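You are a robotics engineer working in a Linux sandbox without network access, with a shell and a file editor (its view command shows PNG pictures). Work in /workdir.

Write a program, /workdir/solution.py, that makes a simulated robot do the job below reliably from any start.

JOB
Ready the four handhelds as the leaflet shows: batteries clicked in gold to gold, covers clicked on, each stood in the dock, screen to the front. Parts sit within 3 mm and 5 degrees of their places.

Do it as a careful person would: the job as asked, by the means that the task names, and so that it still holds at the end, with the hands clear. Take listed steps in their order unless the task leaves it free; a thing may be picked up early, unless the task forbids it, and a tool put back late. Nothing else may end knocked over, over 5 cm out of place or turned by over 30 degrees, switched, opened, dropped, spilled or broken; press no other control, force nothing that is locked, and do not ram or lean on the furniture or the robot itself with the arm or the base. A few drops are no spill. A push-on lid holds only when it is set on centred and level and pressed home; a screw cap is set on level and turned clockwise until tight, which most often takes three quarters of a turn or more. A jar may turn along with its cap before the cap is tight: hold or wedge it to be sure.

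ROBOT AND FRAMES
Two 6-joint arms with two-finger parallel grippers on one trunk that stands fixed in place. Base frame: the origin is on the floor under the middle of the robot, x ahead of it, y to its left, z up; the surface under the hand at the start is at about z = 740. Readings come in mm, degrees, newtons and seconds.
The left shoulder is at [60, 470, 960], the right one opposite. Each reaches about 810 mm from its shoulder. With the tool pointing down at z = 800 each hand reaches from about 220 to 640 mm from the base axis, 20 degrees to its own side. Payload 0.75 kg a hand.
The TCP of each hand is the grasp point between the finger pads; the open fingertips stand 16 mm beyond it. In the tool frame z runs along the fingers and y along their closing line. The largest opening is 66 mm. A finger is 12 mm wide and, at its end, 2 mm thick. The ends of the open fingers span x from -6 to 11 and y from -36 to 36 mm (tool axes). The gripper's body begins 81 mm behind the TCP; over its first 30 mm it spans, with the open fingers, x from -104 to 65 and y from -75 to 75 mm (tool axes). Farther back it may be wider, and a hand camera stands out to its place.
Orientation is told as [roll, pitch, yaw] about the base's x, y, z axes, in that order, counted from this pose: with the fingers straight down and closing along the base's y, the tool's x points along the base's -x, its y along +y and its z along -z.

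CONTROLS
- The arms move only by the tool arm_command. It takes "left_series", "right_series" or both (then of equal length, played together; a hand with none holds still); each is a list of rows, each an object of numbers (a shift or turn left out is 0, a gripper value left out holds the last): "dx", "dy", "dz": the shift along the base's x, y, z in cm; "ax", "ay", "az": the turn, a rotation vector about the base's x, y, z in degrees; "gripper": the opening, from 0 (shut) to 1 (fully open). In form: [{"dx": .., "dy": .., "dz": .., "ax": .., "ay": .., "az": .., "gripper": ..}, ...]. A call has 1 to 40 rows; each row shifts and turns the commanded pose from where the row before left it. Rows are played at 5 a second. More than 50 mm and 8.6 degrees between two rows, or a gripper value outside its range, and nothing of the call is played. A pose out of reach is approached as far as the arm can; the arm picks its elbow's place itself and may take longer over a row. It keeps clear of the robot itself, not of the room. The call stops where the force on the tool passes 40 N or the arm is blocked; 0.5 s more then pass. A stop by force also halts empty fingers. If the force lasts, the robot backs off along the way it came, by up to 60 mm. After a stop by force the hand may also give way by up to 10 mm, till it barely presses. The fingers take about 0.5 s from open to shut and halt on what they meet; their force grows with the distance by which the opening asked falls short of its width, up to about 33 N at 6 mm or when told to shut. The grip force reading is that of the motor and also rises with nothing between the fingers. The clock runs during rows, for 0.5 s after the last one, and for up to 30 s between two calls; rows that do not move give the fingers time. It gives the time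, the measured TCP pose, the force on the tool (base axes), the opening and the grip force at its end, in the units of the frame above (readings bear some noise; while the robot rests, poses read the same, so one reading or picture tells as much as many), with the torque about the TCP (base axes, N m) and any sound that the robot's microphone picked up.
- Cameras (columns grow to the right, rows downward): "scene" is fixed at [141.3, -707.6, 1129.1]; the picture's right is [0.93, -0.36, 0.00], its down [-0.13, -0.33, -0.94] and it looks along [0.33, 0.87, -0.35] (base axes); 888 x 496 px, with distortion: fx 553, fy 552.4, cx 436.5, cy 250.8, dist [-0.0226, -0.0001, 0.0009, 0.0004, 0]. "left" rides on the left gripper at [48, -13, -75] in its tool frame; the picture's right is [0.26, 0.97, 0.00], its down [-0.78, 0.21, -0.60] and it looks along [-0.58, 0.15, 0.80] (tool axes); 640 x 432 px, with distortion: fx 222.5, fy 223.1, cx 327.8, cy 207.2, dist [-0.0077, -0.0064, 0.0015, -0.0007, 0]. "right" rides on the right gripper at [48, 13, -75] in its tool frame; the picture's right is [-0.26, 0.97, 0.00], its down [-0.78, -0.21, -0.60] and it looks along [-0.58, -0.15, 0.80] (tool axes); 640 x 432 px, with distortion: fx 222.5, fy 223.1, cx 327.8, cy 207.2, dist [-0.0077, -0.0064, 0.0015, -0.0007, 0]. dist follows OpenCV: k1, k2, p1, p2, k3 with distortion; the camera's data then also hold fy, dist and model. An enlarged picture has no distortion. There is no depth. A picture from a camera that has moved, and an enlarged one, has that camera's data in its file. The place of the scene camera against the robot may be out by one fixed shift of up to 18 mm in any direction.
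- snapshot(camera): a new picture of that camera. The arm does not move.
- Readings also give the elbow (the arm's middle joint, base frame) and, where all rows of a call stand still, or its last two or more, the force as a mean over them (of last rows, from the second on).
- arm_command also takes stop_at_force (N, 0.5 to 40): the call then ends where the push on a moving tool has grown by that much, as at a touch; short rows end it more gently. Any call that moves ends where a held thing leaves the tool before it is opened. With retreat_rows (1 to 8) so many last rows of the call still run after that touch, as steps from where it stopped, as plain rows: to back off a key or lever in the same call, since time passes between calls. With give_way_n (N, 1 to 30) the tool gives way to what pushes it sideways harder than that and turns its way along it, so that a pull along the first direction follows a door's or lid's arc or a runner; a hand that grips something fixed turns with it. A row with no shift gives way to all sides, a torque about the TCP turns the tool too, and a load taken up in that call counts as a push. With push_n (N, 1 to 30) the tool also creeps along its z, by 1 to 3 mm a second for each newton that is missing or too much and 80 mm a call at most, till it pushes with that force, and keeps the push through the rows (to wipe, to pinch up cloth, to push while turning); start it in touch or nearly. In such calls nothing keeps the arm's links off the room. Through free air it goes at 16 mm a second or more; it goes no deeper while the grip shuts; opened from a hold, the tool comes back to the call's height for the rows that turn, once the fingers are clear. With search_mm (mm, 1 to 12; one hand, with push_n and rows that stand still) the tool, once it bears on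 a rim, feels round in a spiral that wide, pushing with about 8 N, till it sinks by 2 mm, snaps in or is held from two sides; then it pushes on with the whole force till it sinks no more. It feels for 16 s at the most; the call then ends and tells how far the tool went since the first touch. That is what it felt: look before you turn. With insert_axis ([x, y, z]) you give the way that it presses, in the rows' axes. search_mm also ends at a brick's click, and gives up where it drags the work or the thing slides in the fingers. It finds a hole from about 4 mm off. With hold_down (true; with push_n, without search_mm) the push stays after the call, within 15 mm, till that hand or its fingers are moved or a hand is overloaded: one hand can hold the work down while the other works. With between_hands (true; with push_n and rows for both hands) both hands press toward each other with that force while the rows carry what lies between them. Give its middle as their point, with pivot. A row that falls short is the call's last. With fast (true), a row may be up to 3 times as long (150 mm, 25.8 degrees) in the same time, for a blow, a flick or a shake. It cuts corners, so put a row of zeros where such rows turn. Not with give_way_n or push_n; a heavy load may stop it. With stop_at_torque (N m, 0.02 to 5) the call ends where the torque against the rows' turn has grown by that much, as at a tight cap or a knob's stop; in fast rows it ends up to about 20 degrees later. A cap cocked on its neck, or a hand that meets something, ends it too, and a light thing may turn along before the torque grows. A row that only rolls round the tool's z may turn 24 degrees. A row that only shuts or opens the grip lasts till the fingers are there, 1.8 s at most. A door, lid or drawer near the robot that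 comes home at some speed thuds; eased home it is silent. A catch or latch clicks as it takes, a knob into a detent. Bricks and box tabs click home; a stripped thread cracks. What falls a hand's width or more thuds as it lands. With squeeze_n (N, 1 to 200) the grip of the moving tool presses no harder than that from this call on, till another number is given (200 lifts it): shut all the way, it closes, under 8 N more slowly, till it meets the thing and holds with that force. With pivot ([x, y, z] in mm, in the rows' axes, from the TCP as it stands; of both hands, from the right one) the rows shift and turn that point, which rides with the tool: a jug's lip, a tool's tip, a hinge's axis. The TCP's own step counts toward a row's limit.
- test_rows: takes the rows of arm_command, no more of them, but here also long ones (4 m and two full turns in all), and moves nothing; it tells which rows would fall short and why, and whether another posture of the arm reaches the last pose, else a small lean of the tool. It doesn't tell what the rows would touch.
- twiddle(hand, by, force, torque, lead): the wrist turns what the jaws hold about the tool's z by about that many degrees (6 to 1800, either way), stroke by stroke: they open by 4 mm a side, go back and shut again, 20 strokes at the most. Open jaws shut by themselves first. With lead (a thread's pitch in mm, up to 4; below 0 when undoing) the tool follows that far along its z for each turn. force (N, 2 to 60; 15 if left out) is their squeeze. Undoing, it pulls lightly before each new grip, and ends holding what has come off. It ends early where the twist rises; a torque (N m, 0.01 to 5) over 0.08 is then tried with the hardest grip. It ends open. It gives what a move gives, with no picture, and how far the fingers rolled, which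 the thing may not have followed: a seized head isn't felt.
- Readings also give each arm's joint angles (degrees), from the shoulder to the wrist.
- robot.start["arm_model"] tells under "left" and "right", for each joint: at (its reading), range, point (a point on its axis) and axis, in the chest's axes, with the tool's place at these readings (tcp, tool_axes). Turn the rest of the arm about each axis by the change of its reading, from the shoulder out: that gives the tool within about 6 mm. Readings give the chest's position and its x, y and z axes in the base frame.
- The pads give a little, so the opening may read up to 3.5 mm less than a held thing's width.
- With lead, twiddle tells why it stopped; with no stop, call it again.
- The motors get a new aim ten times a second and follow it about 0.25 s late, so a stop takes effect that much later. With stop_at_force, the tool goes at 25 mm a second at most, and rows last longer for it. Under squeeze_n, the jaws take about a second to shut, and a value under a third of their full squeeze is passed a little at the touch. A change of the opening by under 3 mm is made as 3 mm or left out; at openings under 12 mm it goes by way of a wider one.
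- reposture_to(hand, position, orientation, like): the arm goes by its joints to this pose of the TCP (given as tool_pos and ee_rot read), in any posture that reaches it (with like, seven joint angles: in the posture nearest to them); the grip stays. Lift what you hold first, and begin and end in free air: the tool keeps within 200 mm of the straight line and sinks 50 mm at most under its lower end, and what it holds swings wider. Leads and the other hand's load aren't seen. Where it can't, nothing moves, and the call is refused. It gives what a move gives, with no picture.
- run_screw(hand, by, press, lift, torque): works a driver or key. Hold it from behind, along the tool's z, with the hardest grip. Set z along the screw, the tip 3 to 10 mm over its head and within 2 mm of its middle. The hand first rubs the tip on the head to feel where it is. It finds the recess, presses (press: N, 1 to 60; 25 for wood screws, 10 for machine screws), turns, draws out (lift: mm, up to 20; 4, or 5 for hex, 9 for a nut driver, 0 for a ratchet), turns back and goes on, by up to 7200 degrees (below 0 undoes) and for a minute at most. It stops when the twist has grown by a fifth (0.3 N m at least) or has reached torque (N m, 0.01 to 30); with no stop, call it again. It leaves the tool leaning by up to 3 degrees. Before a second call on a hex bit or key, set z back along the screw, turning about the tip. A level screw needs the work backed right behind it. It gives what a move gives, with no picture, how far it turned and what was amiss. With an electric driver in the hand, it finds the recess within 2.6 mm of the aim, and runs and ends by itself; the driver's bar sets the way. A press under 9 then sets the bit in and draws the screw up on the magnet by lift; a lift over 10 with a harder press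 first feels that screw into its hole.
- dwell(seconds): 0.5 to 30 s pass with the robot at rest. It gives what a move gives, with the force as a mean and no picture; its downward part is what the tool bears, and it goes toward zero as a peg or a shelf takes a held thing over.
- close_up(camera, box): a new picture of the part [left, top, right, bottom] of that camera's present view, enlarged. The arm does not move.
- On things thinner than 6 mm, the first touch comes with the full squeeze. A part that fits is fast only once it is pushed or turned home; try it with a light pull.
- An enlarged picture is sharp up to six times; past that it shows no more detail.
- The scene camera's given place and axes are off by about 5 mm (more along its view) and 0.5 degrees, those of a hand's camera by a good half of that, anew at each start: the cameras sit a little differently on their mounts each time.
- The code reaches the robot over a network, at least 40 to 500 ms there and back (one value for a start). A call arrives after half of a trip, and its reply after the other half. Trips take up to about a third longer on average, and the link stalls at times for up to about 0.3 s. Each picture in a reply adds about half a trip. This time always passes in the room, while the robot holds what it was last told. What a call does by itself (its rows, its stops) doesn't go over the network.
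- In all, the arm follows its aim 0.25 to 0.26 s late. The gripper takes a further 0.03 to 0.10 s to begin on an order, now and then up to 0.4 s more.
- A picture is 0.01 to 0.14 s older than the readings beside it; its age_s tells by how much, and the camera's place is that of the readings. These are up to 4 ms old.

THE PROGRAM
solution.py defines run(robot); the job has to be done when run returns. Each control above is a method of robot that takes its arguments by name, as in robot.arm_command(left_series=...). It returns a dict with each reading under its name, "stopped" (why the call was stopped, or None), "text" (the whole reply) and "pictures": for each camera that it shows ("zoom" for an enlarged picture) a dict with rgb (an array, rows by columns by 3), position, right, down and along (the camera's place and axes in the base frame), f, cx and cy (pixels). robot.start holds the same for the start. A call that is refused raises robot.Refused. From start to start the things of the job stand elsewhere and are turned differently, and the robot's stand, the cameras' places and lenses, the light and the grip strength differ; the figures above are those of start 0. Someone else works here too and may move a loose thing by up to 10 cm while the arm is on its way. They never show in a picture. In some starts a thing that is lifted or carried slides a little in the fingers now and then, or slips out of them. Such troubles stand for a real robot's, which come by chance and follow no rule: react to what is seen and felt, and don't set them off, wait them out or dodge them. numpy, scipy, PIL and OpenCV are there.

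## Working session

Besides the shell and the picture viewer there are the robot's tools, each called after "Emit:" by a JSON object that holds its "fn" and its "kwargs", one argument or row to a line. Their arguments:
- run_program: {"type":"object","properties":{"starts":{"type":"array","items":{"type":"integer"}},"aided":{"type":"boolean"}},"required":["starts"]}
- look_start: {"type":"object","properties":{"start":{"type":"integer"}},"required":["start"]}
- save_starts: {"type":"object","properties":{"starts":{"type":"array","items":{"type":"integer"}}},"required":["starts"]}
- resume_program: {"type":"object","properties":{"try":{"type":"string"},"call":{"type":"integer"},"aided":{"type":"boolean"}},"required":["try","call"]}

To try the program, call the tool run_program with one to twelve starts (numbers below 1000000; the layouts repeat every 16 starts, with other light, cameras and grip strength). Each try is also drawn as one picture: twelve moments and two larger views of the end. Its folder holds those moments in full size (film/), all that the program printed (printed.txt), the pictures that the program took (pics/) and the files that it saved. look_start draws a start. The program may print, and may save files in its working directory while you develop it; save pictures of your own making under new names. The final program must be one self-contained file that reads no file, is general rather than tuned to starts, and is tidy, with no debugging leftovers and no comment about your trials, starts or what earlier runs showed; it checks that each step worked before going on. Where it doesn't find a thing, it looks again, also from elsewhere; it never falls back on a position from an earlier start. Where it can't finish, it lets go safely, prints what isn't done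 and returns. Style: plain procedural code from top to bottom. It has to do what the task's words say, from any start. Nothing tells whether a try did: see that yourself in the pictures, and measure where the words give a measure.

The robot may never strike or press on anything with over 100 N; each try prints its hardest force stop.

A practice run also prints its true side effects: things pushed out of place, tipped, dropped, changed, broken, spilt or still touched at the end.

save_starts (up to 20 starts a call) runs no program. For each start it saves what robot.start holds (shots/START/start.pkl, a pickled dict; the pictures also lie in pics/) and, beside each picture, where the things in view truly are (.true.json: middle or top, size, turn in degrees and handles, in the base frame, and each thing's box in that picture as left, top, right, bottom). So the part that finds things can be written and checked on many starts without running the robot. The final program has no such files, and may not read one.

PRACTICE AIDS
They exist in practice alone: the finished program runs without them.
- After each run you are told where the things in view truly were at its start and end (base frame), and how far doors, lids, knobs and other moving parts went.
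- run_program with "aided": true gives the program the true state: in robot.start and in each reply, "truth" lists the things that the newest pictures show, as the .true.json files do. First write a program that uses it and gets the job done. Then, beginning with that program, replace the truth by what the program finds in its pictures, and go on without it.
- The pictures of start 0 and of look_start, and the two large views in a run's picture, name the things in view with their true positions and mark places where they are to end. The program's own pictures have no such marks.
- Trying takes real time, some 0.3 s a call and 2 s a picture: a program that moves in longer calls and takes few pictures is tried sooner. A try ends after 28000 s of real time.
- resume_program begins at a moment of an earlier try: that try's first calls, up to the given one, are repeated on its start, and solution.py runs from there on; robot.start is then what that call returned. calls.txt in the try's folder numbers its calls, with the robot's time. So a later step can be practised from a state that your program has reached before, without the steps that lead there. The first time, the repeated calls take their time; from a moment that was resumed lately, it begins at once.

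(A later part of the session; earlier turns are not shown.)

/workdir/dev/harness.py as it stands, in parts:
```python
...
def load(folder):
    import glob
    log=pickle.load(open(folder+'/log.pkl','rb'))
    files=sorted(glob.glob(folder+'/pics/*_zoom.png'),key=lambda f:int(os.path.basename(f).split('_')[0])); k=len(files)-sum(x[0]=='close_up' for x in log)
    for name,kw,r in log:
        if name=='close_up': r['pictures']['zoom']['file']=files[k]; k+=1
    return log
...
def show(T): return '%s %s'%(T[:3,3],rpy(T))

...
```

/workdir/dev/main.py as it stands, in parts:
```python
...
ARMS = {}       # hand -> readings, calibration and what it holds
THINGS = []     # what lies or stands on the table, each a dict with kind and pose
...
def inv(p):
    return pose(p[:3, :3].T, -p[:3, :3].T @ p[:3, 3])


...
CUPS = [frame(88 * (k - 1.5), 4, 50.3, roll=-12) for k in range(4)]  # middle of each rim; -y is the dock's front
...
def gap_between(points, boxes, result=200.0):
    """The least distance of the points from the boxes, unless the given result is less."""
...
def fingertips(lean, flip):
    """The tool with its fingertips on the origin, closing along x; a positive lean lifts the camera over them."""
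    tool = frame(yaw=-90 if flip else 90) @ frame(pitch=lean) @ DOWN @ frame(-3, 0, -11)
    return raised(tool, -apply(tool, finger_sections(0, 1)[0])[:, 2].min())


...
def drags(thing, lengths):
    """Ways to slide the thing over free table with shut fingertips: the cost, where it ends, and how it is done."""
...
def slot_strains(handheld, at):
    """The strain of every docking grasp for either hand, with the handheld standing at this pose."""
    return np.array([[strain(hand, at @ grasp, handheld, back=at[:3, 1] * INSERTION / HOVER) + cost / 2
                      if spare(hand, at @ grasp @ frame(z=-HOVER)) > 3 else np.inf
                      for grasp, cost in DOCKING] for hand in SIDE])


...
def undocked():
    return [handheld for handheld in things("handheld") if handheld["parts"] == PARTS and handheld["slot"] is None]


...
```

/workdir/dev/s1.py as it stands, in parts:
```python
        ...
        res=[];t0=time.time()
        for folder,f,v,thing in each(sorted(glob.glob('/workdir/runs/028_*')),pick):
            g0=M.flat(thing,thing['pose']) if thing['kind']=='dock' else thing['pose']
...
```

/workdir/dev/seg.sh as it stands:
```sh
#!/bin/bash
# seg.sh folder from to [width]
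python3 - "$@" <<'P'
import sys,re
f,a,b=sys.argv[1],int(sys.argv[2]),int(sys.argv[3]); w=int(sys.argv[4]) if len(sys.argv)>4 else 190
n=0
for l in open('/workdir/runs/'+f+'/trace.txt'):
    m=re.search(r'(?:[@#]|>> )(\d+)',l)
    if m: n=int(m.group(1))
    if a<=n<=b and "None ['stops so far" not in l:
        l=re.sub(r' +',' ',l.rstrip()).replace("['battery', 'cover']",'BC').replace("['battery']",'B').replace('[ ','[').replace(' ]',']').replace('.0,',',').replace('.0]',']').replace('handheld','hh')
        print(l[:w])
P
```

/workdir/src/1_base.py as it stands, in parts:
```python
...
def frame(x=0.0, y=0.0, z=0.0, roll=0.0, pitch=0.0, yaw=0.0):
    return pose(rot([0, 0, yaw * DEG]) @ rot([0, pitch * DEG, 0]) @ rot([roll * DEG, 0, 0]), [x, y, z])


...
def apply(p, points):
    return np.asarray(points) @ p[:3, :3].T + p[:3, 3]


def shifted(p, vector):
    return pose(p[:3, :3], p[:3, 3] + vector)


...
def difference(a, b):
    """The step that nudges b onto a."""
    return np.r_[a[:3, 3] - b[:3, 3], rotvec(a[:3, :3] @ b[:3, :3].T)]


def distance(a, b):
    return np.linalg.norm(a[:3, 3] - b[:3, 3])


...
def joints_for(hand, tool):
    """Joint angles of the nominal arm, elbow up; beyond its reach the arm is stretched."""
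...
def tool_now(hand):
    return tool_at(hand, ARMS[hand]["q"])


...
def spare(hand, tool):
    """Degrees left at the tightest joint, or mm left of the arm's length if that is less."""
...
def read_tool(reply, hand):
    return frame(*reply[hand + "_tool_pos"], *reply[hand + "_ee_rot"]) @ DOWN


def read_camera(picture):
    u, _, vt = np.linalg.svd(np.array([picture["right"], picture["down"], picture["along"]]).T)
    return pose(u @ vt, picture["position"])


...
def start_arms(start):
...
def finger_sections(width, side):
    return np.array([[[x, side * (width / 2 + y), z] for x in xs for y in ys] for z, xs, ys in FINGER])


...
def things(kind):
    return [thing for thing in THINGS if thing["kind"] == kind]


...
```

View /workdir/dev/v.png

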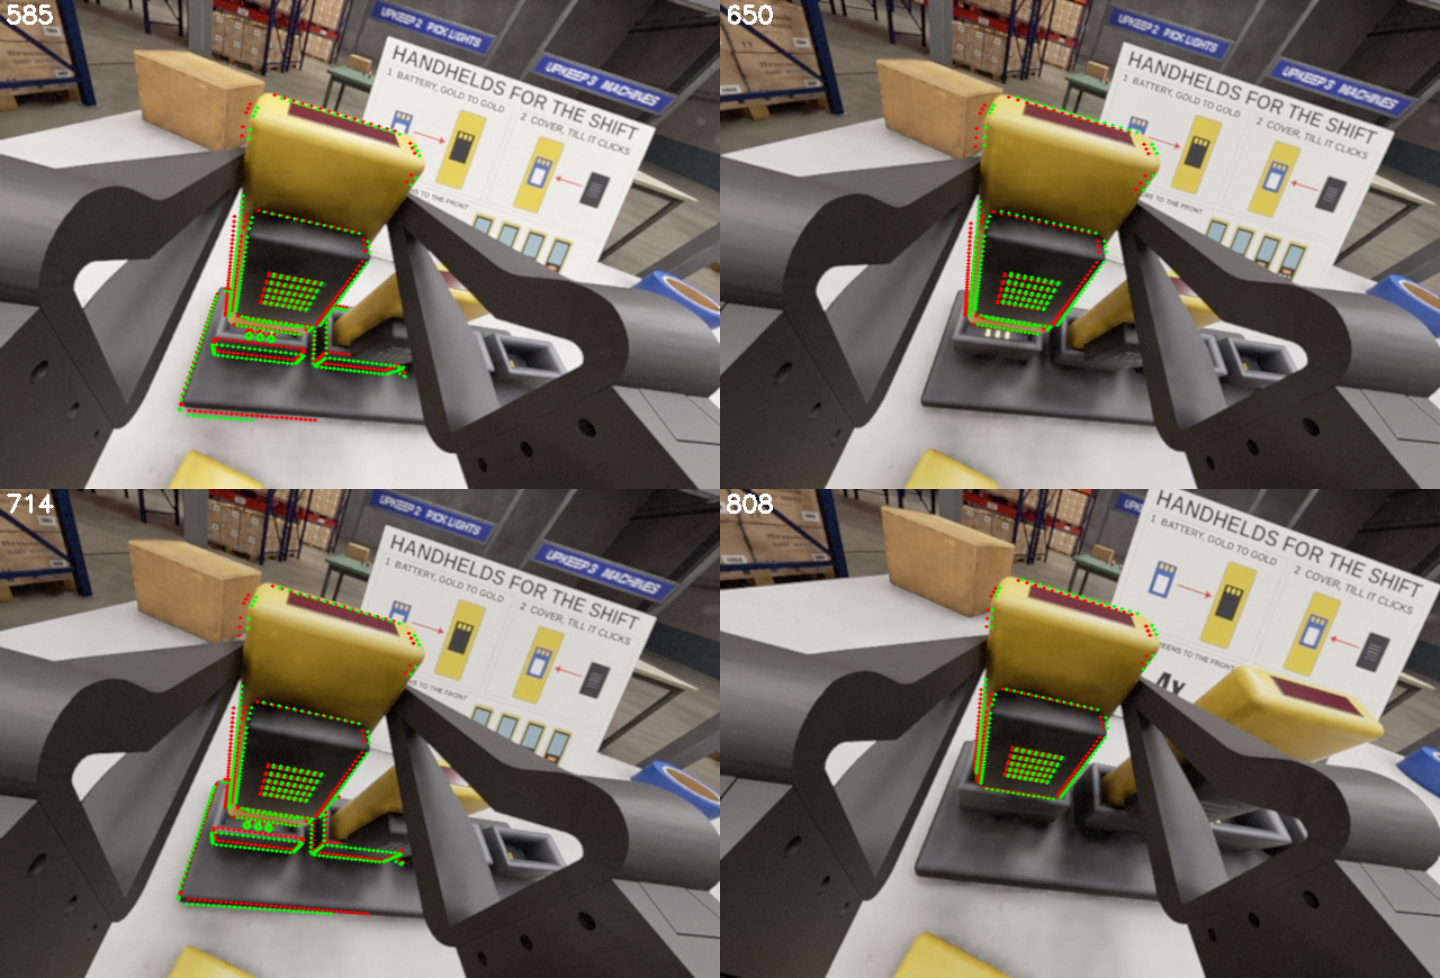

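```bash
cd /workdir && cat > dev/g2.py <<'E'
from harness import *
folder='/workdir/runs/'+sys.argv[1]; a,b=int(sys.argv[2]),int(sys.argv[3])
F=pickle.load(open(folder+'/fits.pkl','rb')); log=pickle.load(open(folder+'/log.pkl','rb'))
for f in F:
    if a<=f['view']['call']<=b and f['snap'][2]['kind']=='handheld':
        A,T,thing=copy.deepcopy(f['snap']); M.ARMS.clear(); M.ARMS.update(A); hand=f['view']['hand']
        t=M.tool_now(hand); print(f['view']['call'],'in tool',show(M.inv(t)@f['pose']),'prior',(M.inv(t)@thing['pose'])[:3,3],'q',np.degrees(A[hand]['q']),'w',A[hand]['width'])
for n in range(a,b+1):
    name,kw,r=log[n]
    if name=='arm_command':
        h=[k for k in kw if 'series' in k][0][:-7]
        q=M.joints_for(h,M.read_tool(r,h)); print(n,r[h+'_tool_pos'],r[h+'_force'],'lag',np.degrees(r['aims'][h]-q))
E
python3 dev/g2.py 032_start0 775 808; dev/seg.sh 032_start0 995 1010 200 | cut -c1-200
```

```text
776 in tool [-44.1  -0.1  20.3] [-170.3   -0.1   90.6] prior [-43.3  -0.5  20.6] q [  45.1   54.    57.     6.8   78.2 -131. ] w 55.6
778 in tool [-43.8   0.1  20.7] [-170.6    0.2   90.7] prior [-44.1  -2.4  20.5] q [  45.    27.5  118.2 -113.9   73.5  -32.2] w 55.6
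784 in tool [-44.7   0.1  21.3] [-170.8    0.3   90.7] prior [-43.6  -1.7  20.8] q [  44.    32.3  117.2 -116.4   77.   -26.9] w 55.6
792 in tool [-44.5  -0.   21.4] [-170.4    0.1   90.7] prior [-44.3  -1.7  21.5] q [  43.2   39.2  114.7 -117.7   78.6  -23.4] w 55.6
794 in tool [-44.7   0.   22.1] [-170.1    0.2   90.7] prior [-44.2  -1.5  21.9] q [  44.9   29.6  117.4 -114.    75.8  -30.5] w 55.6
799 in tool [-44.6   0.1  22.1] [-169.8    0.3   90.8] prior [-44.8  -1.3  22.1] q [  44.3   31.2  117.9 -115.9   76.   -28. ] w 55.6
808 in tool [-43.6   0.   21.4] [-169.6    0.1   90.7] prior [-44.5  -1.5  22.4] q [  42.9   38.8  115.  -117.7   77.4  -23.3] w 55.6
775 [415.7, 82.9, 783.9] [-0.2, -0.6, -6.8] lag [-0.  -3.  -0.3 -0.1 -0.5  0.3]
777 [506.0, 273.0, 947.6] [4.4, -5.7, -7.2] lag [-0.6 -1.8  0.  -1.5  0.5  0.7]
779 [507.9, 276.3, 950.0] [-0.7, 0.3, 1.2] lag [-0.7 -0.4 -0.3 -1.3  0.8  0.7]
780 [507.9, 276.2, 939.6] [-2.5, 2.2, 0.7] lag [-0.5 -0.5 -0.7 -0.9  0.9  0.3]
781 [508.9, 275.7, 933.6] [-4.0, 3.7, 1.2] lag [-0.7 -0.5 -0.8 -1.1  0.9  0.7]
782 [511.0, 277.9, 930.4] [-3.9, 3.7, 2.3] lag [-0.6 -0.4 -1.  -1.   1.   0.9]
783 [511.7, 277.1, 929.0] [-3.4, 4.7, 0.5] lag [ 0.  -0.5 -1.  -0.7  0.7  0.3]
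785 [511.9, 276.8, 921.0] [-3.6, 3.8, 1.3] lag [-0.3 -0.5 -0.8 -1.   0.8  0.7]
786 [512.7, 276.6, 915.7] [-5.0, 5.5, 4.5] lag [-0.5 -0.2 -0.8 -1.2  0.5  1.1]
787 [515.2, 278.3, 906.4] [-3.2, 4.2, 2.4] lag [-0.3 -0.5 -0.9 -0.8  0.5  0.9]
788 [517.2, 278.5, 897.9] [-3.3, 5.1, 3.1] lag [-0.1 -0.6 -0.9 -0.6  0.4  0.9]
789 [518.4, 279.4, 894.3] [-3.9, 4.2, 1.8] lag [-0.  -0.3 -1.  -0.8  0.7  1.1]
790 [518.7, 279.0, 890.9] [-7.7, 6.9, 5.4] lag [ 0.1 -0.2 -1.  -0.9  0.7  1.3]
791 [518.8, 278.9, 890.3] [-11.8, 10.2, 14.7] lag [-0.   0.1 -1.  -1.   0.7  1.7]
793 [507.6, 274.9, 941.7] [4.4, -3.7, -8.5] lag [ 0.1 -1.9 -0.1 -0.4  0.4 -0.5]
795 [507.1, 274.7, 941.2] [2.0, -2.6, -3.3] lag [-0.6 -1.2  0.1 -1.2  0.5  0.8]
796 [508.3, 275.8, 941.5] [0.4, -2.1, -0.7] lag [-0.6 -0.4 -0.2 -1.   0.6  0.6]
797 [508.1, 276.0, 934.2] [-1.1, -1.4, 0.3] lag [-0.6 -0.4 -0.5 -1.   0.7  0.4]
798 [509.1, 276.7, 929.5] [-2.8, 2.9, 1.3] lag [-0.6 -0.6 -0.8 -0.5  0.8  0.3]
800 [510.0, 279.3, 921.3] [-4.2, 3.5, 1.8] lag [-0.6 -0.4 -1.1 -0.8  0.8  0.5]
801 [513.9, 278.6, 914.7] [-3.8, 3.9, 1.9] lag [-0.5 -0.3 -1.1 -0.8  0.8  0.8]
802 [515.6, 278.9, 906.5] [-4.1, 4.2, 2.1] lag [-0.4 -0.5 -0.9 -0.9  0.5  0.6]
803 [517.2, 279.4, 898.7] [-5.4, 4.3, 1.4] lag [-0.4 -0.5 -0.9 -0.9  0.5  0.5]
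804 [518.3, 279.8, 893.3] [-4.1, 5.4, 3.4] lag [-0.2 -0.6 -0.8 -1.1  0.3  0.6]
805 [519.1, 279.7, 890.1] [-4.4, 4.7, 2.9] lag [ 0.  -0.5 -0.9 -0.9  0.3  0.6]
806 [519.7, 279.8, 888.1] [-5.1, 7.1, 4.9] lag [ 0.2 -0.5 -0.9 -1.   0.4  0.7]
807 [519.8, 279.7, 888.0] [-8.0, 7.6, 8.6] lag [ 0.1 -0.1 -1.1 -0.9  0.5  1. ]
 approach @999 2 True [1.2 3.3 1.2 -0.2 -0.2 0.4] F [-11.1 10. 5.6]
 press @999 6 [0.8 3.1 3.2] F [-11.1 10. 5.6] False
 see #1000 hh BC 149/0.71 moved [1.8 0.1 0.1] [0.4 -0.3 0.3] at [585. 293.2 842.8] [100. -0.2 -72.8] true [582, 293, 843] yaw -73.0 tilt 100
 see #1000 dock [] 33/0.29 45/0.31 moved [-0.5 -13.3 -6.2] [-1.9 0.2 -0.5] at [632.7 169.3 749.2] [0.1 -0.3 107.1]
Looking the table over again: the dock is not where it was.
withdraw @1000 t=1505
set_down @1002 t=1508 left
 >> 1003 stopped in row 15 (left hand): the force on the tool passed its limit at 54 N (the readings are from after the stop); the commanded pose is now the measured one []
Looking the table over again: the left hand was stopped: stopped in row 15 (left hand): the force on the tool passed its limit at 54 N (the readings are from after the stop); the commanded pose is now
withdraw @1003 t=1512
set_down @1005 t=1515 left
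 >> 1006 stopped in row 10 (left hand): the force on the tool passed its limit at 46 N (the readings are from after the stop); the commanded pose is now the measured one []
Looking the table over again: the left hand was stopped: stopped in row 10 (left hand): the force on the tool passed its limit at 46 N (the readings are from after the stop); the commanded pose is now
withdraw @1006 t=1518
set_down @1007 t=1519 left
 approach @1009 2 False [12.7 -9.5 97.3 -3.9 -4. 0.1] F [-8.9 9.4 32.4]
```

```bash
cd /workdir && cat > dev/g3.py <<'E'
from harness import *
folder='/workdir/runs/'+sys.argv[1]; a,b=int(sys.argv[2]),int(sys.argv[3])
log=pickle.load(open(folder+'/log.pkl','rb')); M.start_arms(log[0][2])
last=None
for n in range(a,b+1):
    name,kw,r=log[n]
    if name=='close_up' and last:
        h=kw['camera']; t1=M.read_tool(last,h); t2=M.read_camera(r['pictures']['zoom'])@M.inv(M.ARMS[h]['mount'])
        print(n,last[h+'_ee_rot'],show(M.inv(t1)@t2),np.degrees(M.joints_for(h,t1)),np.degrees(M.joints_for(h,t2)),last[h+'_joint angles'])
    elif 'left_tool_pos' in r: last=r
E
python3 dev/g3.py 032_start0 755 808
```

```text
757 [-0.9, -31.1, 12.1] [-0.8  0.3  0.1] [-0.1 -0.3 -0.2] [ 53.1  17.6  90.3 -26.7  51.3  54.3] [ 53.1  17.6  90.4 -26.9  51.   54.2] [53.1, 17.7, 0.0, 90.2, -26.6, 51.5, 54.2]
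759 [-0.4, -21.6, 151.0] [-0.8 -1.   0.1] [-0.1 -0.1 -0.1] [  50.4   34.6   66.5   21.4   83.2 -103.9] [  50.4   34.8   66.1   21.5   83.4 -103.9] [50.4, 34.5, 0.0, 66.5, 21.4, 83.2, -104.0]
763 [-1.1, -9.4, -173.1] [0.5 2.1 0.3] [-0.1 -0.   0.1] [  44.8   50.7   57.6    6.8   78.6 -130.1] [  44.9   51.1   56.7    6.9   78.9 -130.1] [44.8, 50.7, 0.0, 57.5, 6.8, 78.6, -130.2]
769 [-1.3, -9.5, -173.8] [-0.2  1.7 -0.4] [-0.1 -0.  -0. ] [  44.9   53.5   57.9    6.8   75.7 -131.1] [  45.    53.7   57.4    6.9   75.9 -130.9] [44.9, 53.4, 0.0, 58.0, 6.7, 75.6, -131.1]
776 [-2.9, -10.8, -173.9] [-0.5  1.8 -0.4] [-0.  -0.1 -0. ] [  44.9   53.8   57.6    6.7   77.8 -131.2] [  45.1   54.    57.     6.8   78.2 -131. ] [45.0, 53.8, 0.0, 57.6, 6.6, 77.8, -131.2]
778 [-52.4, 88.5, 144.1] [ 0.1  2.2 -0.2] [-0.3  0.   0. ] [  44.9   27.4  118.4 -113.8   73.6  -32.1] [  45.    27.5  118.2 -113.9   73.5  -32.2] [44.9, 27.4, 0.0, 118.4, -113.9, 73.7, -32.1]
784 [176.6, 88.5, 13.3] [-0.2  1.7 -0.1] [ 0.1  0.  -0. ] [  43.9   32.   117.6 -116.7   77.   -26.8] [  44.    32.3  117.2 -116.4   77.   -26.9] [43.9, 32.1, 0.0, 117.6, -116.7, 77.0, -26.8]
792 [-161.9, 88.6, 35.1] [-0.3  1.9 -0.1] [ 0.1 -0.   0. ] [  43.    39.   115.1 -118.    78.6  -23.1] [  43.2   39.2  114.7 -117.7   78.6  -23.4] [43.0, 39.1, 0.0, 115.0, -118.0, 78.7, -23.2]
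794 [-134.9, 89.2, 62.5] [-0.3  1.5 -0.3] [ 0.  -0.1  0.1] [  44.8   29.5  117.7 -114.2   75.8  -30.2] [  44.9   29.6  117.4 -114.    75.8  -30.5] [44.7, 29.5, 0.0, 117.7, -114.3, 75.9, -30.2]
799 [-130.7, 89.3, 65.7] [0.2 1.4 0. ] [0.1 0.  0. ] [  44.1   31.1  118.3 -116.2   75.9  -27.7] [  44.3   31.2  117.9 -115.9   76.   -28. ] [44.1, 31.1, 0.0, 118.3, -116.1, 76.0, -27.8]
808 [-142.6, 89.6, 54.2] [ 0.   1.5 -0.2] [ 0.1 -0.1  0. ] [  42.7   38.8  115.3 -118.    77.5  -23. ] [  42.9   38.8  115.  -117.7   77.4  -23.3] [42.7, 38.8, 0.0, 115.3, -117.9, 77.5, -23.1]
```

```bash
cd /workdir && cat > dev/g4.py <<'E'
from harness import *
import glob
np.set_printoptions(precision=2)
for folder in sorted(glob.glob('/workdir/runs/032_*')+glob.glob('/workdir/runs/028_*')):
    log=pickle.load(open(folder+'/log.pkl','rb')); M.start_arms(log[0][2]); last=None; D={'left':[],'right':[]}
    for name,kw,r in log[1:]:
        if name=='close_up' and last:
            h=kw['camera']; D[h].append(M.difference(M.inv(M.read_tool(last,h))@M.read_camera(r['pictures']['zoom']),M.ARMS[h]['mount'])/np.repeat([1,M.DEG],3))
        elif 'left_tool_pos' in r: last=r
    for h in D:
        d=np.array(D[h]); print(folder[-11:],h[0],M.ARMS[h]['mount'][:3,3],'true-ish',M.ARMS[h]['mount'][:3,3]+d.mean(0)[:3],'rot',d.mean(0)[3:],'sd',d.std(0)[[0,1,2,3,5]],'first7',d[:7].mean(0)[:3]-d.mean(0)[:3])
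E
python3 dev/g4.py
```

```text
/028_start1 l [ 48.69 -12.34 -74.58] true-ish [ 48.34 -12.53 -74.77] rot [ 0.04 -0.01  0.  ] sd [0.54 0.6  0.41 0.08 0.08] first7 [0.11 0.11 0.05]
/028_start1 r [ 47.7   12.54 -74.22] true-ish [ 47.92  12.67 -74.14] rot [-0.03  0.04  0.02] sd [0.72 0.55 0.41 0.09 0.09] first7 [-0.16 -0.14 -0.11]
028_start11 l [ 48.19 -13.68 -74.87] true-ish [ 48.06 -13.06 -74.6 ] rot [ 0.03 -0.05 -0.02] sd [0.63 0.65 0.38 0.09 0.11] first7 [-0.2  -0.09 -0.02]
028_start11 r [ 48.46  13.1  -74.03] true-ish [ 48.15  12.93 -74.25] rot [-0.01 -0.08  0.05] sd [0.61 0.57 0.4  0.1  0.13] first7 [0.11 0.07 0.12]
028_start14 l [ 48.85 -12.65 -74.8 ] true-ish [ 48.51 -12.79 -74.74] rot [-0.07  0.04 -0.05] sd [0.56 0.43 0.37 0.09 0.1 ] first7 [-0.03 -0.08 -0.09]
028_start14 r [ 47.36  13.18 -73.86] true-ish [ 47.84  12.9  -74.21] rot [-0.09  0.03 -0.06] sd [0.6  0.58 0.3  0.11 0.11] first7 [-0.05 -0.21  0.09]
028_start15 l [ 48.67 -13.02 -74.79] true-ish [ 48.26 -12.83 -74.6 ] rot [-0.05 -0.02  0.02] sd [0.54 0.59 0.36 0.08 0.08] first7 [-0.09 -0.34 -0.14]
028_start15 r [ 48.07  13.38 -74.25] true-ish [ 48.07  12.92 -74.28] rot [-0.02 -0.04 -0.01] sd [0.49 0.59 0.31 0.08 0.1 ] first7 [-0.11  0.08  0.02]
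/028_start3 l [ 48.8  -12.36 -74.85] true-ish [ 48.41 -12.67 -74.71] rot [-0.01 -0.05  0.03] sd [0.65 0.48 0.34 0.1  0.12] first7 [-0.25 -0.11  0.13]
/028_start3 r [ 47.6   12.82 -74.17] true-ish [ 47.83  12.72 -74.22] rot [ 0.04 -0.09 -0.02] sd [0.67 0.54 0.39 0.09 0.12] first7 [-0.18 -0.05  0.13]
/028_start6 l [ 48.29 -11.91 -74.61] true-ish [ 48.26 -12.55 -74.75] rot [-0.02  0.    0.01] sd [0.47 0.6  0.33 0.08 0.08] first7 [-0.02  0.23  0.11]
/028_start6 r [ 47.73  12.58 -74.6 ] true-ish [ 48.13  12.61 -74.27] rot [-0.06  0.13 -0.  ] sd [0.53 0.62 0.39 0.09 0.07] first7 [-0.27 -0.3   0.  ]
/032_start0 l [ 48.35 -13.64 -74.55] true-ish [ 47.99 -12.77 -74.63] rot [-0.06 -0.06  0.  ] sd [0.66 0.81 0.36 0.08 0.1 ] first7 [-0.44 -0.2  -0.02]
/032_start0 r [ 48.38  13.55 -74.14] true-ish [ 48.35  12.99 -74.15] rot [-0.03 -0.04 -0.06] sd [0.68 0.51 0.31 0.09 0.12] first7 [ 0.07 -0.05 -0.03]
032_start10 l [ 48.17 -11.79 -74.7 ] true-ish [ 48.33 -12.53 -74.79] rot [ 0.08  0.04 -0.01] sd [0.65 0.67 0.32 0.11 0.09] first7 [-0.07  0.39 -0.  ]
032_start10 r [ 47.84  11.66 -74.1 ] true-ish [ 47.82  12.7  -74.22] rot [ 0.06  0.08 -0.  ] sd [0.57 0.69 0.48 0.1  0.08] first7 [ 0.02 -0.41  0.14]
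032_start12 l [ 48.83 -12.7  -74.65] true-ish [ 48.38 -12.83 -74.64] rot [-0.01 -0.13  0.05] sd [0.66 0.39 0.34 0.08 0.1 ] first7 [ 0.05 -0.02  0.01]
032_start12 r [ 48.13  13.14 -74.18] true-ish [ 47.89  12.77 -74.18] rot [-0.02 -0.05 -0.05] sd [0.74 0.64 0.4  0.09 0.13] first7 [-0.02  0.04 -0.02]
032_start13 l [ 48.87 -12.52 -74.88] true-ish [ 48.35 -12.73 -74.74] rot [0.06 0.01 0.03] sd [0.48 0.35 0.28 0.07 0.07] first7 [ 0.04 -0.12  0.08]
032_start13 r [ 47.45  12.98 -74.22] true-ish [ 48.09  12.82 -74.22] rot [ 0.04 -0.01 -0.04] sd [0.51 0.45 0.31 0.07 0.07] first7 [-0.23 -0.14  0.01]
/032_start8 l [ 47.61 -12.14 -74.88] true-ish [ 47.95 -12.67 -74.64] rot [-0.02  0.02 -0.03] sd [0.56 0.72 0.46 0.09 0.08] first7 [-0.2   0.52 -0.19]
/032_start8 r [ 48.52  12.06 -73.8 ] true-ish [ 48.22  12.77 -74.4 ] rot [0.04 0.07 0.01] sd [0.45 0.72 0.48 0.08 0.06] first7 [ 0.35 -0.55  0.03]
/032_start9 l [ 48.47 -13.45 -74.68] true-ish [ 48.11 -12.76 -74.61] rot [0.11 0.02 0.02] sd [0.56 0.58 0.43 0.13 0.12] first7 [-0.01 -0.42 -0.  ]
/032_start9 r [ 48.35  13.19 -74.31] true-ish [ 48.09  13.06 -74.24] rot [ 0.04 -0.01  0.  ] sd [0.56 0.61 0.43 0.12 0.13] first7 [-0.18 -0.15  0.03]
```

```bash
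cd /workdir && cat > dev/g5.py <<'E'
from harness import *
import glob
np.set_printoptions(precision=2)
log=pickle.load(open('/workdir/runs/032_start8/log.pkl','rb'))
r=[x for x in log if x[0]=='close_up'][3][2]; print(list(r.keys()), r['text'][:300])
for folder in sorted(glob.glob('/workdir/runs/032_*'))[:4]:
    log=pickle.load(open(folder+'/log.pkl','rb')); M.start_arms(log[0][2])
    # creep of the idle hand right after its own move; and sameness of the discrepancy at neighbouring looks
    creep=[];prev=None;disc=[];last=None
    for name,kw,r in log[1:]:
        if name=='arm_command':
            h=[k for k in kw if 'series' in k][0][:-7]
            if prev and prev[1] and (prev[0]!=h): creep.append(np.array(r[prev[0]+'_tool_pos'])-prev[2])
            prev=(h,'dx' in kw[h+'_series'][0],np.array(r[h+'_tool_pos']))
        if name=='close_up':
            h=kw['camera']; t=M.read_tool(last,h); disc.append((h,t,(M.inv(t)@M.read_camera(r['pictures']['zoom']))[:3,3]))
        elif 'left_tool_pos' in r: last=r
    near=np.array([b[2]-a[2] for a,b in zip(disc,disc[1:]) if a[0]==b[0] and M.distance(a[1],b[1])<35])
    print(folder[-8:],'creep rms',np.sqrt((np.array(creep)**2).mean(0)),'max',np.abs(creep).max(0),len(creep),'near change rms',np.sqrt((near**2).mean(0)),len(near))
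E
python3 dev/g5.py
```

```text
['stopped', 'text', '1.15 times; it has an f, cx and cy of its own', 'truth', 'pictures', 'aims'] 1.15 times; it has an f, cx and cy of its own
2_start0 creep rms [0.84 0.49 0.53] max [1.9 1.3 1.7] 35 near change rms [0.36 0.33 0.41] 64
_start10 creep rms [0.85 0.76 0.49] max [1.7 1.8 1.1] 22 near change rms [0.37 0.29 0.43] 62
_start12 creep rms [0.79 0.59 0.36] max [2.1 2.4 1. ] 46 near change rms [0.6  0.42 0.51] 50
_start13 creep rms [1.09 0.54 0.37] max [3.3 1.4 0.8] 19 near change rms [0.26 0.28 0.43] 57
```

```bash
cd /workdir && dev/seg.sh 032_start0 810 1000 170 | grep -E "dock|Looking|found" | cut -c1-150; dev/seg.sh 032_start0 1010 1114 170 | grep -vE "approach|press" | cut -c1-140 | head -30
```

```text
found in 19s [0, 0, 0, 0]
 dock [] None False [592.7 170.1 749.] [0. 0. 107.] true [588, 170, 771] yaw 107.0 tilt 0
dock @873 t=1311 left
 see #875 dock [] 124/0.59 moved [1.1 -0.5 -2.3] [-0.7 -0.1 0.7] at [592.8 171.3 746.7] [-0.7 -0.1 107.8] true [588, 170, 771] yaw 107.0 tilt 0
 see #882 dock [] 91/0.61 moved [-0. 0.9 1.3] [0.2 0.2 0.] at [591.9 171. 748.1] [-0.4 0.2 107.8] true [588, 170, 771] yaw 107.0 tilt 0
 see #891 dock [] 73/0.53 moved [0. 0.6 -1.1] [0.3 -0.2 -0.1] at [591.3 170.9 747.] [-0.2 -0.1 107.7] true [588, 170, 771] yaw 107.0 tilt 0
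 see #893 dock [] 85/0.47 92/0.51 moved [0.3 -0.6 1.3] [-0.9 0.3 -0.2] at [591.8 171.3 748.3] [-1.1 0.2 107.5] true [588, 170, 771] yaw 107.0 tilt 0
 see #899 dock [] 94/0.63 moved [-0.1 -0.2 -0.3] [0.7 -0.1 0.4] at [592. 171.2 748.] [-0.5 0.2 107.8] true [588, 170, 771] yaw 107.0 tilt 0
 see #908 dock [] 78/0.55 moved [0.2 0.6 -1.4] [0.3 -0.2 -0.2] at [591.4 171.2 746.6] [-0.2 -0.1 107.7] true [588, 170, 771] yaw 107.0 tilt 0
 see #910 dock [] 80/0.44 51/0.53 moved [-0.4 -32.9 3.7] [0.5 0.3 0.] at [622.8 180.7 750.5] [0.3 0.2 107.7]
 see #916 dock [] 58/0.33 57/0.32 moved [1.1 -1.6 -6.4] [-0.5 0.3 0.1] at [622.8 180.7 750.5] [0.3 0.2 107.7]
Looking the table over again: the dock is not where it was.
found in 20s [0, 0, 0, 0]
 dock [] None False [592.7 170.2 749.] [0. 0. 107.1] true [588, 170, 771] yaw 107.0 tilt 0
dock @982 t=1484 left
 see #984 dock [] 93/0.44 125/0.58 moved [1.3 -1.3 -3.4] [-1.1 -0.3 0.8] at [593.5 171.8 745.6] [-1.1 -0.3 107.9] true [588, 170, 771] yaw 107.0 tilt 
 see #991 dock [] 79/0.46 42/0.63 moved [-14.4 -36.5 3.1] [1.1 0.1 -0.8] at [632.7 169.3 749.2] [0.1 -0.3 107.1]
 see #1000 dock [] 33/0.29 45/0.31 moved [-0.5 -13.3 -6.2] [-1.9 0.2 -0.5] at [632.7 169.3 749.2] [0.1 -0.3 107.1]
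Looking the table over again: the dock is not where it was.
survey @1025 t=1545
found in 46s [0, 0, 0, 0]
 dock [] None False [593.1 169. 749.] [0. 0. 107.2] true [588, 169, 771] yaw 108.0 tilt 0
 hh BC None False [395. 278.3 750.] [0. 0. -90.2] true [391, 277, 750] yaw -90.0 tilt 0
 hh BC None False [352. -31.7 750.] [0. 0. -80.7] true [349, -29, 750] yaw -81.0 tilt 0
 hh BC 2 False [568.6 209.4 836.3] [104. -0.3 -72.1] true [560, 206, 838] yaw -72.0 tilt 105
 hh BC None True [384.8 281.5 778.1] [12.1 0.6 88.5] true [391, 277, 750] yaw -90.0 tilt 0
move_hh @1057 t=1600 left [-0. 48.9 13.2] [180. 20. 90.] hh[384.8 281.5 778.1]
pick @1057 t=1600 left hh[384.8 281.5 778.1] [-0. 48.9 13.2] [180. 20. 90.]
 see #1061 hh BC 160/0.58 moved [-0.4 -5.9 -9.2] [-2.6 -1.1 0.6] at [388.6 281. 767.8] [9.5 -0.6 88.8] true [391, 277, 750] yaw -90.0 tilt 0
 see #1068 hh BC 144/0.55 moved [0.7 2.5 -0.1] [0.2 -0.5 -0.2] at [386.1 281.8 768.2] [9.6 -1.1 88.5] true [391, 277, 750] yaw -90.0 tilt 0
Looking the table over again: the left hand did not get hold of the hh.
withdraw @1075 t=1654
survey @1077 t=1658
found in 40s [0, 0, 0, 0]
 dock [] None False [593. 168.9 749.] [0. 0. 107.3] true [588, 169, 771] yaw 108.0 tilt 0
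 hh BC None False [395.1 278.3 750.] [0. 0. -90.2] true [391, 277, 750] yaw -90.0 tilt 0
 hh BC None False [351.9 -31.9 750.] [0. 0. -80.7] true [349, -29, 750] yaw -81.0 tilt 0
 hh BC 2 False [568.3 208.8 836.6] [104. -0.3 -72.3] true [560, 206, 838] yaw -72.0 tilt 105
 hh BC None True [376.6 262.3 789.3] [13.6 -6.7 94.3]
move_hh @1108 t=1708 left [-0. 48.9 13.2] [180. 20. 90.] hh[376.6 262.3 789.3]
pick @1108 t=1708 left hh[376.6 262.3 789.3] [-0. 48.9 13.2] [180. 20. 90.]
 see #1112 hh BC 118/0.42 114/0.38 moved [3.8 -11.6 -11.6] [-0.4 1.4 -0.9] at [376.6 262.3 789.3] [13.6 -6.7 94.3]
Looking the table over again: the hh is not where it was.
withdraw @1112 t=1747
survey @1113 t=1750
found in 18s [0, 0, 0, 0]
 dock [] None False [593.1 169. 749.] [0. 0. 107.3] true [588, 169, 771] yaw 108.0 tilt 0
 hh BC None False [395.1 278.3 750.] [0. 0. -90.1] true [391, 277, 750] yaw -90.0 tilt 0
 hh BC None False [352.1 -31.8 750.] [0. 0. -80.7] true [349, -29, 750] yaw -81.0 tilt 0
```

```bash
cd /workdir && dev/seg.sh 032_start13 529 552 170 | cut -c1-160; cat > dev/g6.py <<'E'
from harness import *
import glob
A,T=pickle.load(open(sorted(glob.glob('/workdir/runs/032_start12/state5*.pkl'))[-1],'rb')); M.ARMS.update(A); M.THINGS[:]=T
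for h in A: print(h,np.degrees(A[h]['cal'][:6]),A[h]['cal'][12:15])
dock=M.things('dock')[0]; hh=M.undocked()[0]
for sh in (0,20,38,50,70):
    at=M.shifted(dock['pose'],np.array([-.77,.64,0])*sh)
    print(sh,[round(max(M.spare(h,at@s@g) for h in M.SIDE for g,_ in M.DOCKING)) for s in M.SLOTS],[round(M.slot_strains(hh,at@s).min(),1) for s in M.SLOTS])
print(len(list(M.drags(dock,(20,30,38)))))
E
python3 dev/g6.py
```

```text
 see #529 hh BC 286/1.00 moved [-0.6 -0.6 0.] [0.2 0. 0.] at [376.5 165. 750.5] [-0.2 0.3 -92.6] true [379, 162, 750] yaw -93.0 tilt 0
drag @529 t=577 right dock[592.6 -51.7 749.] [3.3 -46.7 23.3] [180. -20. 120.]
 see #533 dock [] 265/0.74 moved [1. -1.4 1.] [0.5 -0. -0.1] at [591.2 -52.5 750.] [0.5 -0. -94.2] true [593, -52, 771] yaw -94.0 tilt 0
 approach @540 2 True [-1. -1.7 0.7 -0.2 0.2 -0.3] F [-4.5 -4. 3.]
 press @545 12 [-0.2 -0.9 0.5] F [1.3 1.1 16.1] False
 see #551 dock [] 133/0.56 moved [14.6 16.8 1.8] [0.9 0.1 0.] at [587.8 -101.2 750.8] [0.9 0.1 -94.2]
move_hh @551 t=609 left [0. 3. 11.] [-180. 0. -90.] [0. 45. -11.] [-0. 0. 90.] hh[376.5 165. 750.5]
pick @551 t=609 left hh[376.5 165. 750.5] [0. 3. 11.] [-180. 0. -90.]
left [ 0.8  0.2 -0.6 -1.2 -5.3 -2.3] [-8.8  2.6 -4. ]
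right [-1.7  0.1  0.3  2.8  1.9  4.3] [ 8.8 -2.5 -0.6]
0 [22, 18, 12, -8] [np.float64(0.2), np.float64(0.9), np.float64(3.9), np.float64(inf)]
20 [19, 23, 17, 2] [np.float64(0.9), np.float64(0.2), np.float64(1.5), np.float64(inf)]
38 [17, 24, 21, 9] [np.float64(1.8), np.float64(0.0), np.float64(0.6), np.float64(6.0)]
50 [18, 26, 24, 12] [np.float64(2.5), np.float64(0.0), np.float64(0.3), np.float64(3.7)]
70 [19, 29, 26, 17] [np.float64(2.6), np.float64(0.0), np.float64(0.0), np.float64(1.5)]
2
```

```bash
cd /workdir && cat > dev/g7.py <<'E'
from harness import *
import glob
def walls(at):
    return [(at@cup@M.frame(yaw=turn)@M.frame(0,3.2-depth/2,-height/2),np.array([width,6.4,height])) for cup in M.CUPS for turn,width,depth,height in M.WALLS]
def dense(width):
    s=np.array([M.finger_sections(width,side) for side in (-1,1)])
    return np.reshape([s[:,:-1]+k*np.diff(s,axis=1) for k in np.linspace(0,1,20)],(-1,3))
if __name__=='__main__':
  W=walls(M.frame()); P=dense(42)
  for folder,n in (('032_start12',None),('032_start13',529)):
    f=sorted(glob.glob('/workdir/runs/%s/state5*.pkl'%folder))[-1] if n is None else '/workdir/runs/%s/state%d.pkl'%(folder,n)
    A,T=pickle.load(open(f,'rb')); M.ARMS.update(A); M.THINGS[:]=T; D=M.things('dock')[0]['pose']; print(folder,f[-12:])
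    for flip,sg in ((False,1),(True,-1),(False,-1),(True,1)):
        for lean in (20,30,40,50):
            base=M.fingertips(sg*lean,flip)
            if base[1,2]<0: continue
            best=max(((d,y) for d in range(0,25) for y in range(-8,12) if M.gap_between(M.apply(M.CUPS[1]@M.frame(44,y,-d)@base,P),W)>0.8),default=None)
            tools=[D@M.CUPS[k]@M.frame(44,best[1],-best[0])@base for k in range(3)]
            print('  flip',flip,'lean',sg*lean,'depth,y',best,[[round(M.spare(h,t)) for t in tools] for h in M.SIDE])
E
python3 dev/g7.py
```

```text
032_start12 state538.pkl
  flip False lean -20 depth,y (15, 4) [[-62, -87, -121], [-276, -200, -127]]
  flip False lean -30 depth,y (11, 4) [[-28, -54, -90], [-259, -182, -107]]
  flip False lean -40 depth,y (8, 4) [[2, -22, -61], [-244, -166, -89]]
  flip False lean -50 depth,y (7, 11) [[10, -6, -39], [-234, -154, -76]]
  flip True lean 20 depth,y (11, 3) [[-56, -81, -116], [-273, -197, -124]]
  flip True lean 30 depth,y (8, 3) [[-22, -48, -85], [-257, -179, -104]]
  flip True lean 40 depth,y (6, 11) [[0, -24, -62], [-245, -166, -90]]
  flip True lean 50 depth,y (7, 10) [[11, 0, -34], [-232, -152, -74]]
032_start13 state529.pkl
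  flip False lean -20 depth,y (15, 4) [[-73, -128, -189], [-123, -59, -5]]
  flip False lean -30 depth,y (11, 4) [[-45, -102, -166], [-100, -34, 11]]
  flip False lean -40 depth,y (8, 4) [[-19, -78, -143], [-79, -11, 18]]
  flip False lean -50 depth,y (7, 11) [[-7, -61, -128], [-64, -1, 19]]
  flip True lean 20 depth,y (11, 3) [[-68, -124, -185], [-119, -55, 1]]
  flip True lean 30 depth,y (8, 3) [[-40, -98, -161], [-96, -30, 13]]
  flip True lean 40 depth,y (6, 11) [[-20, -79, -144], [-80, -12, 17]]
  flip True lean 50 depth,y (7, 10) [[-1, -57, -124], [-61, 1, 20]]
```

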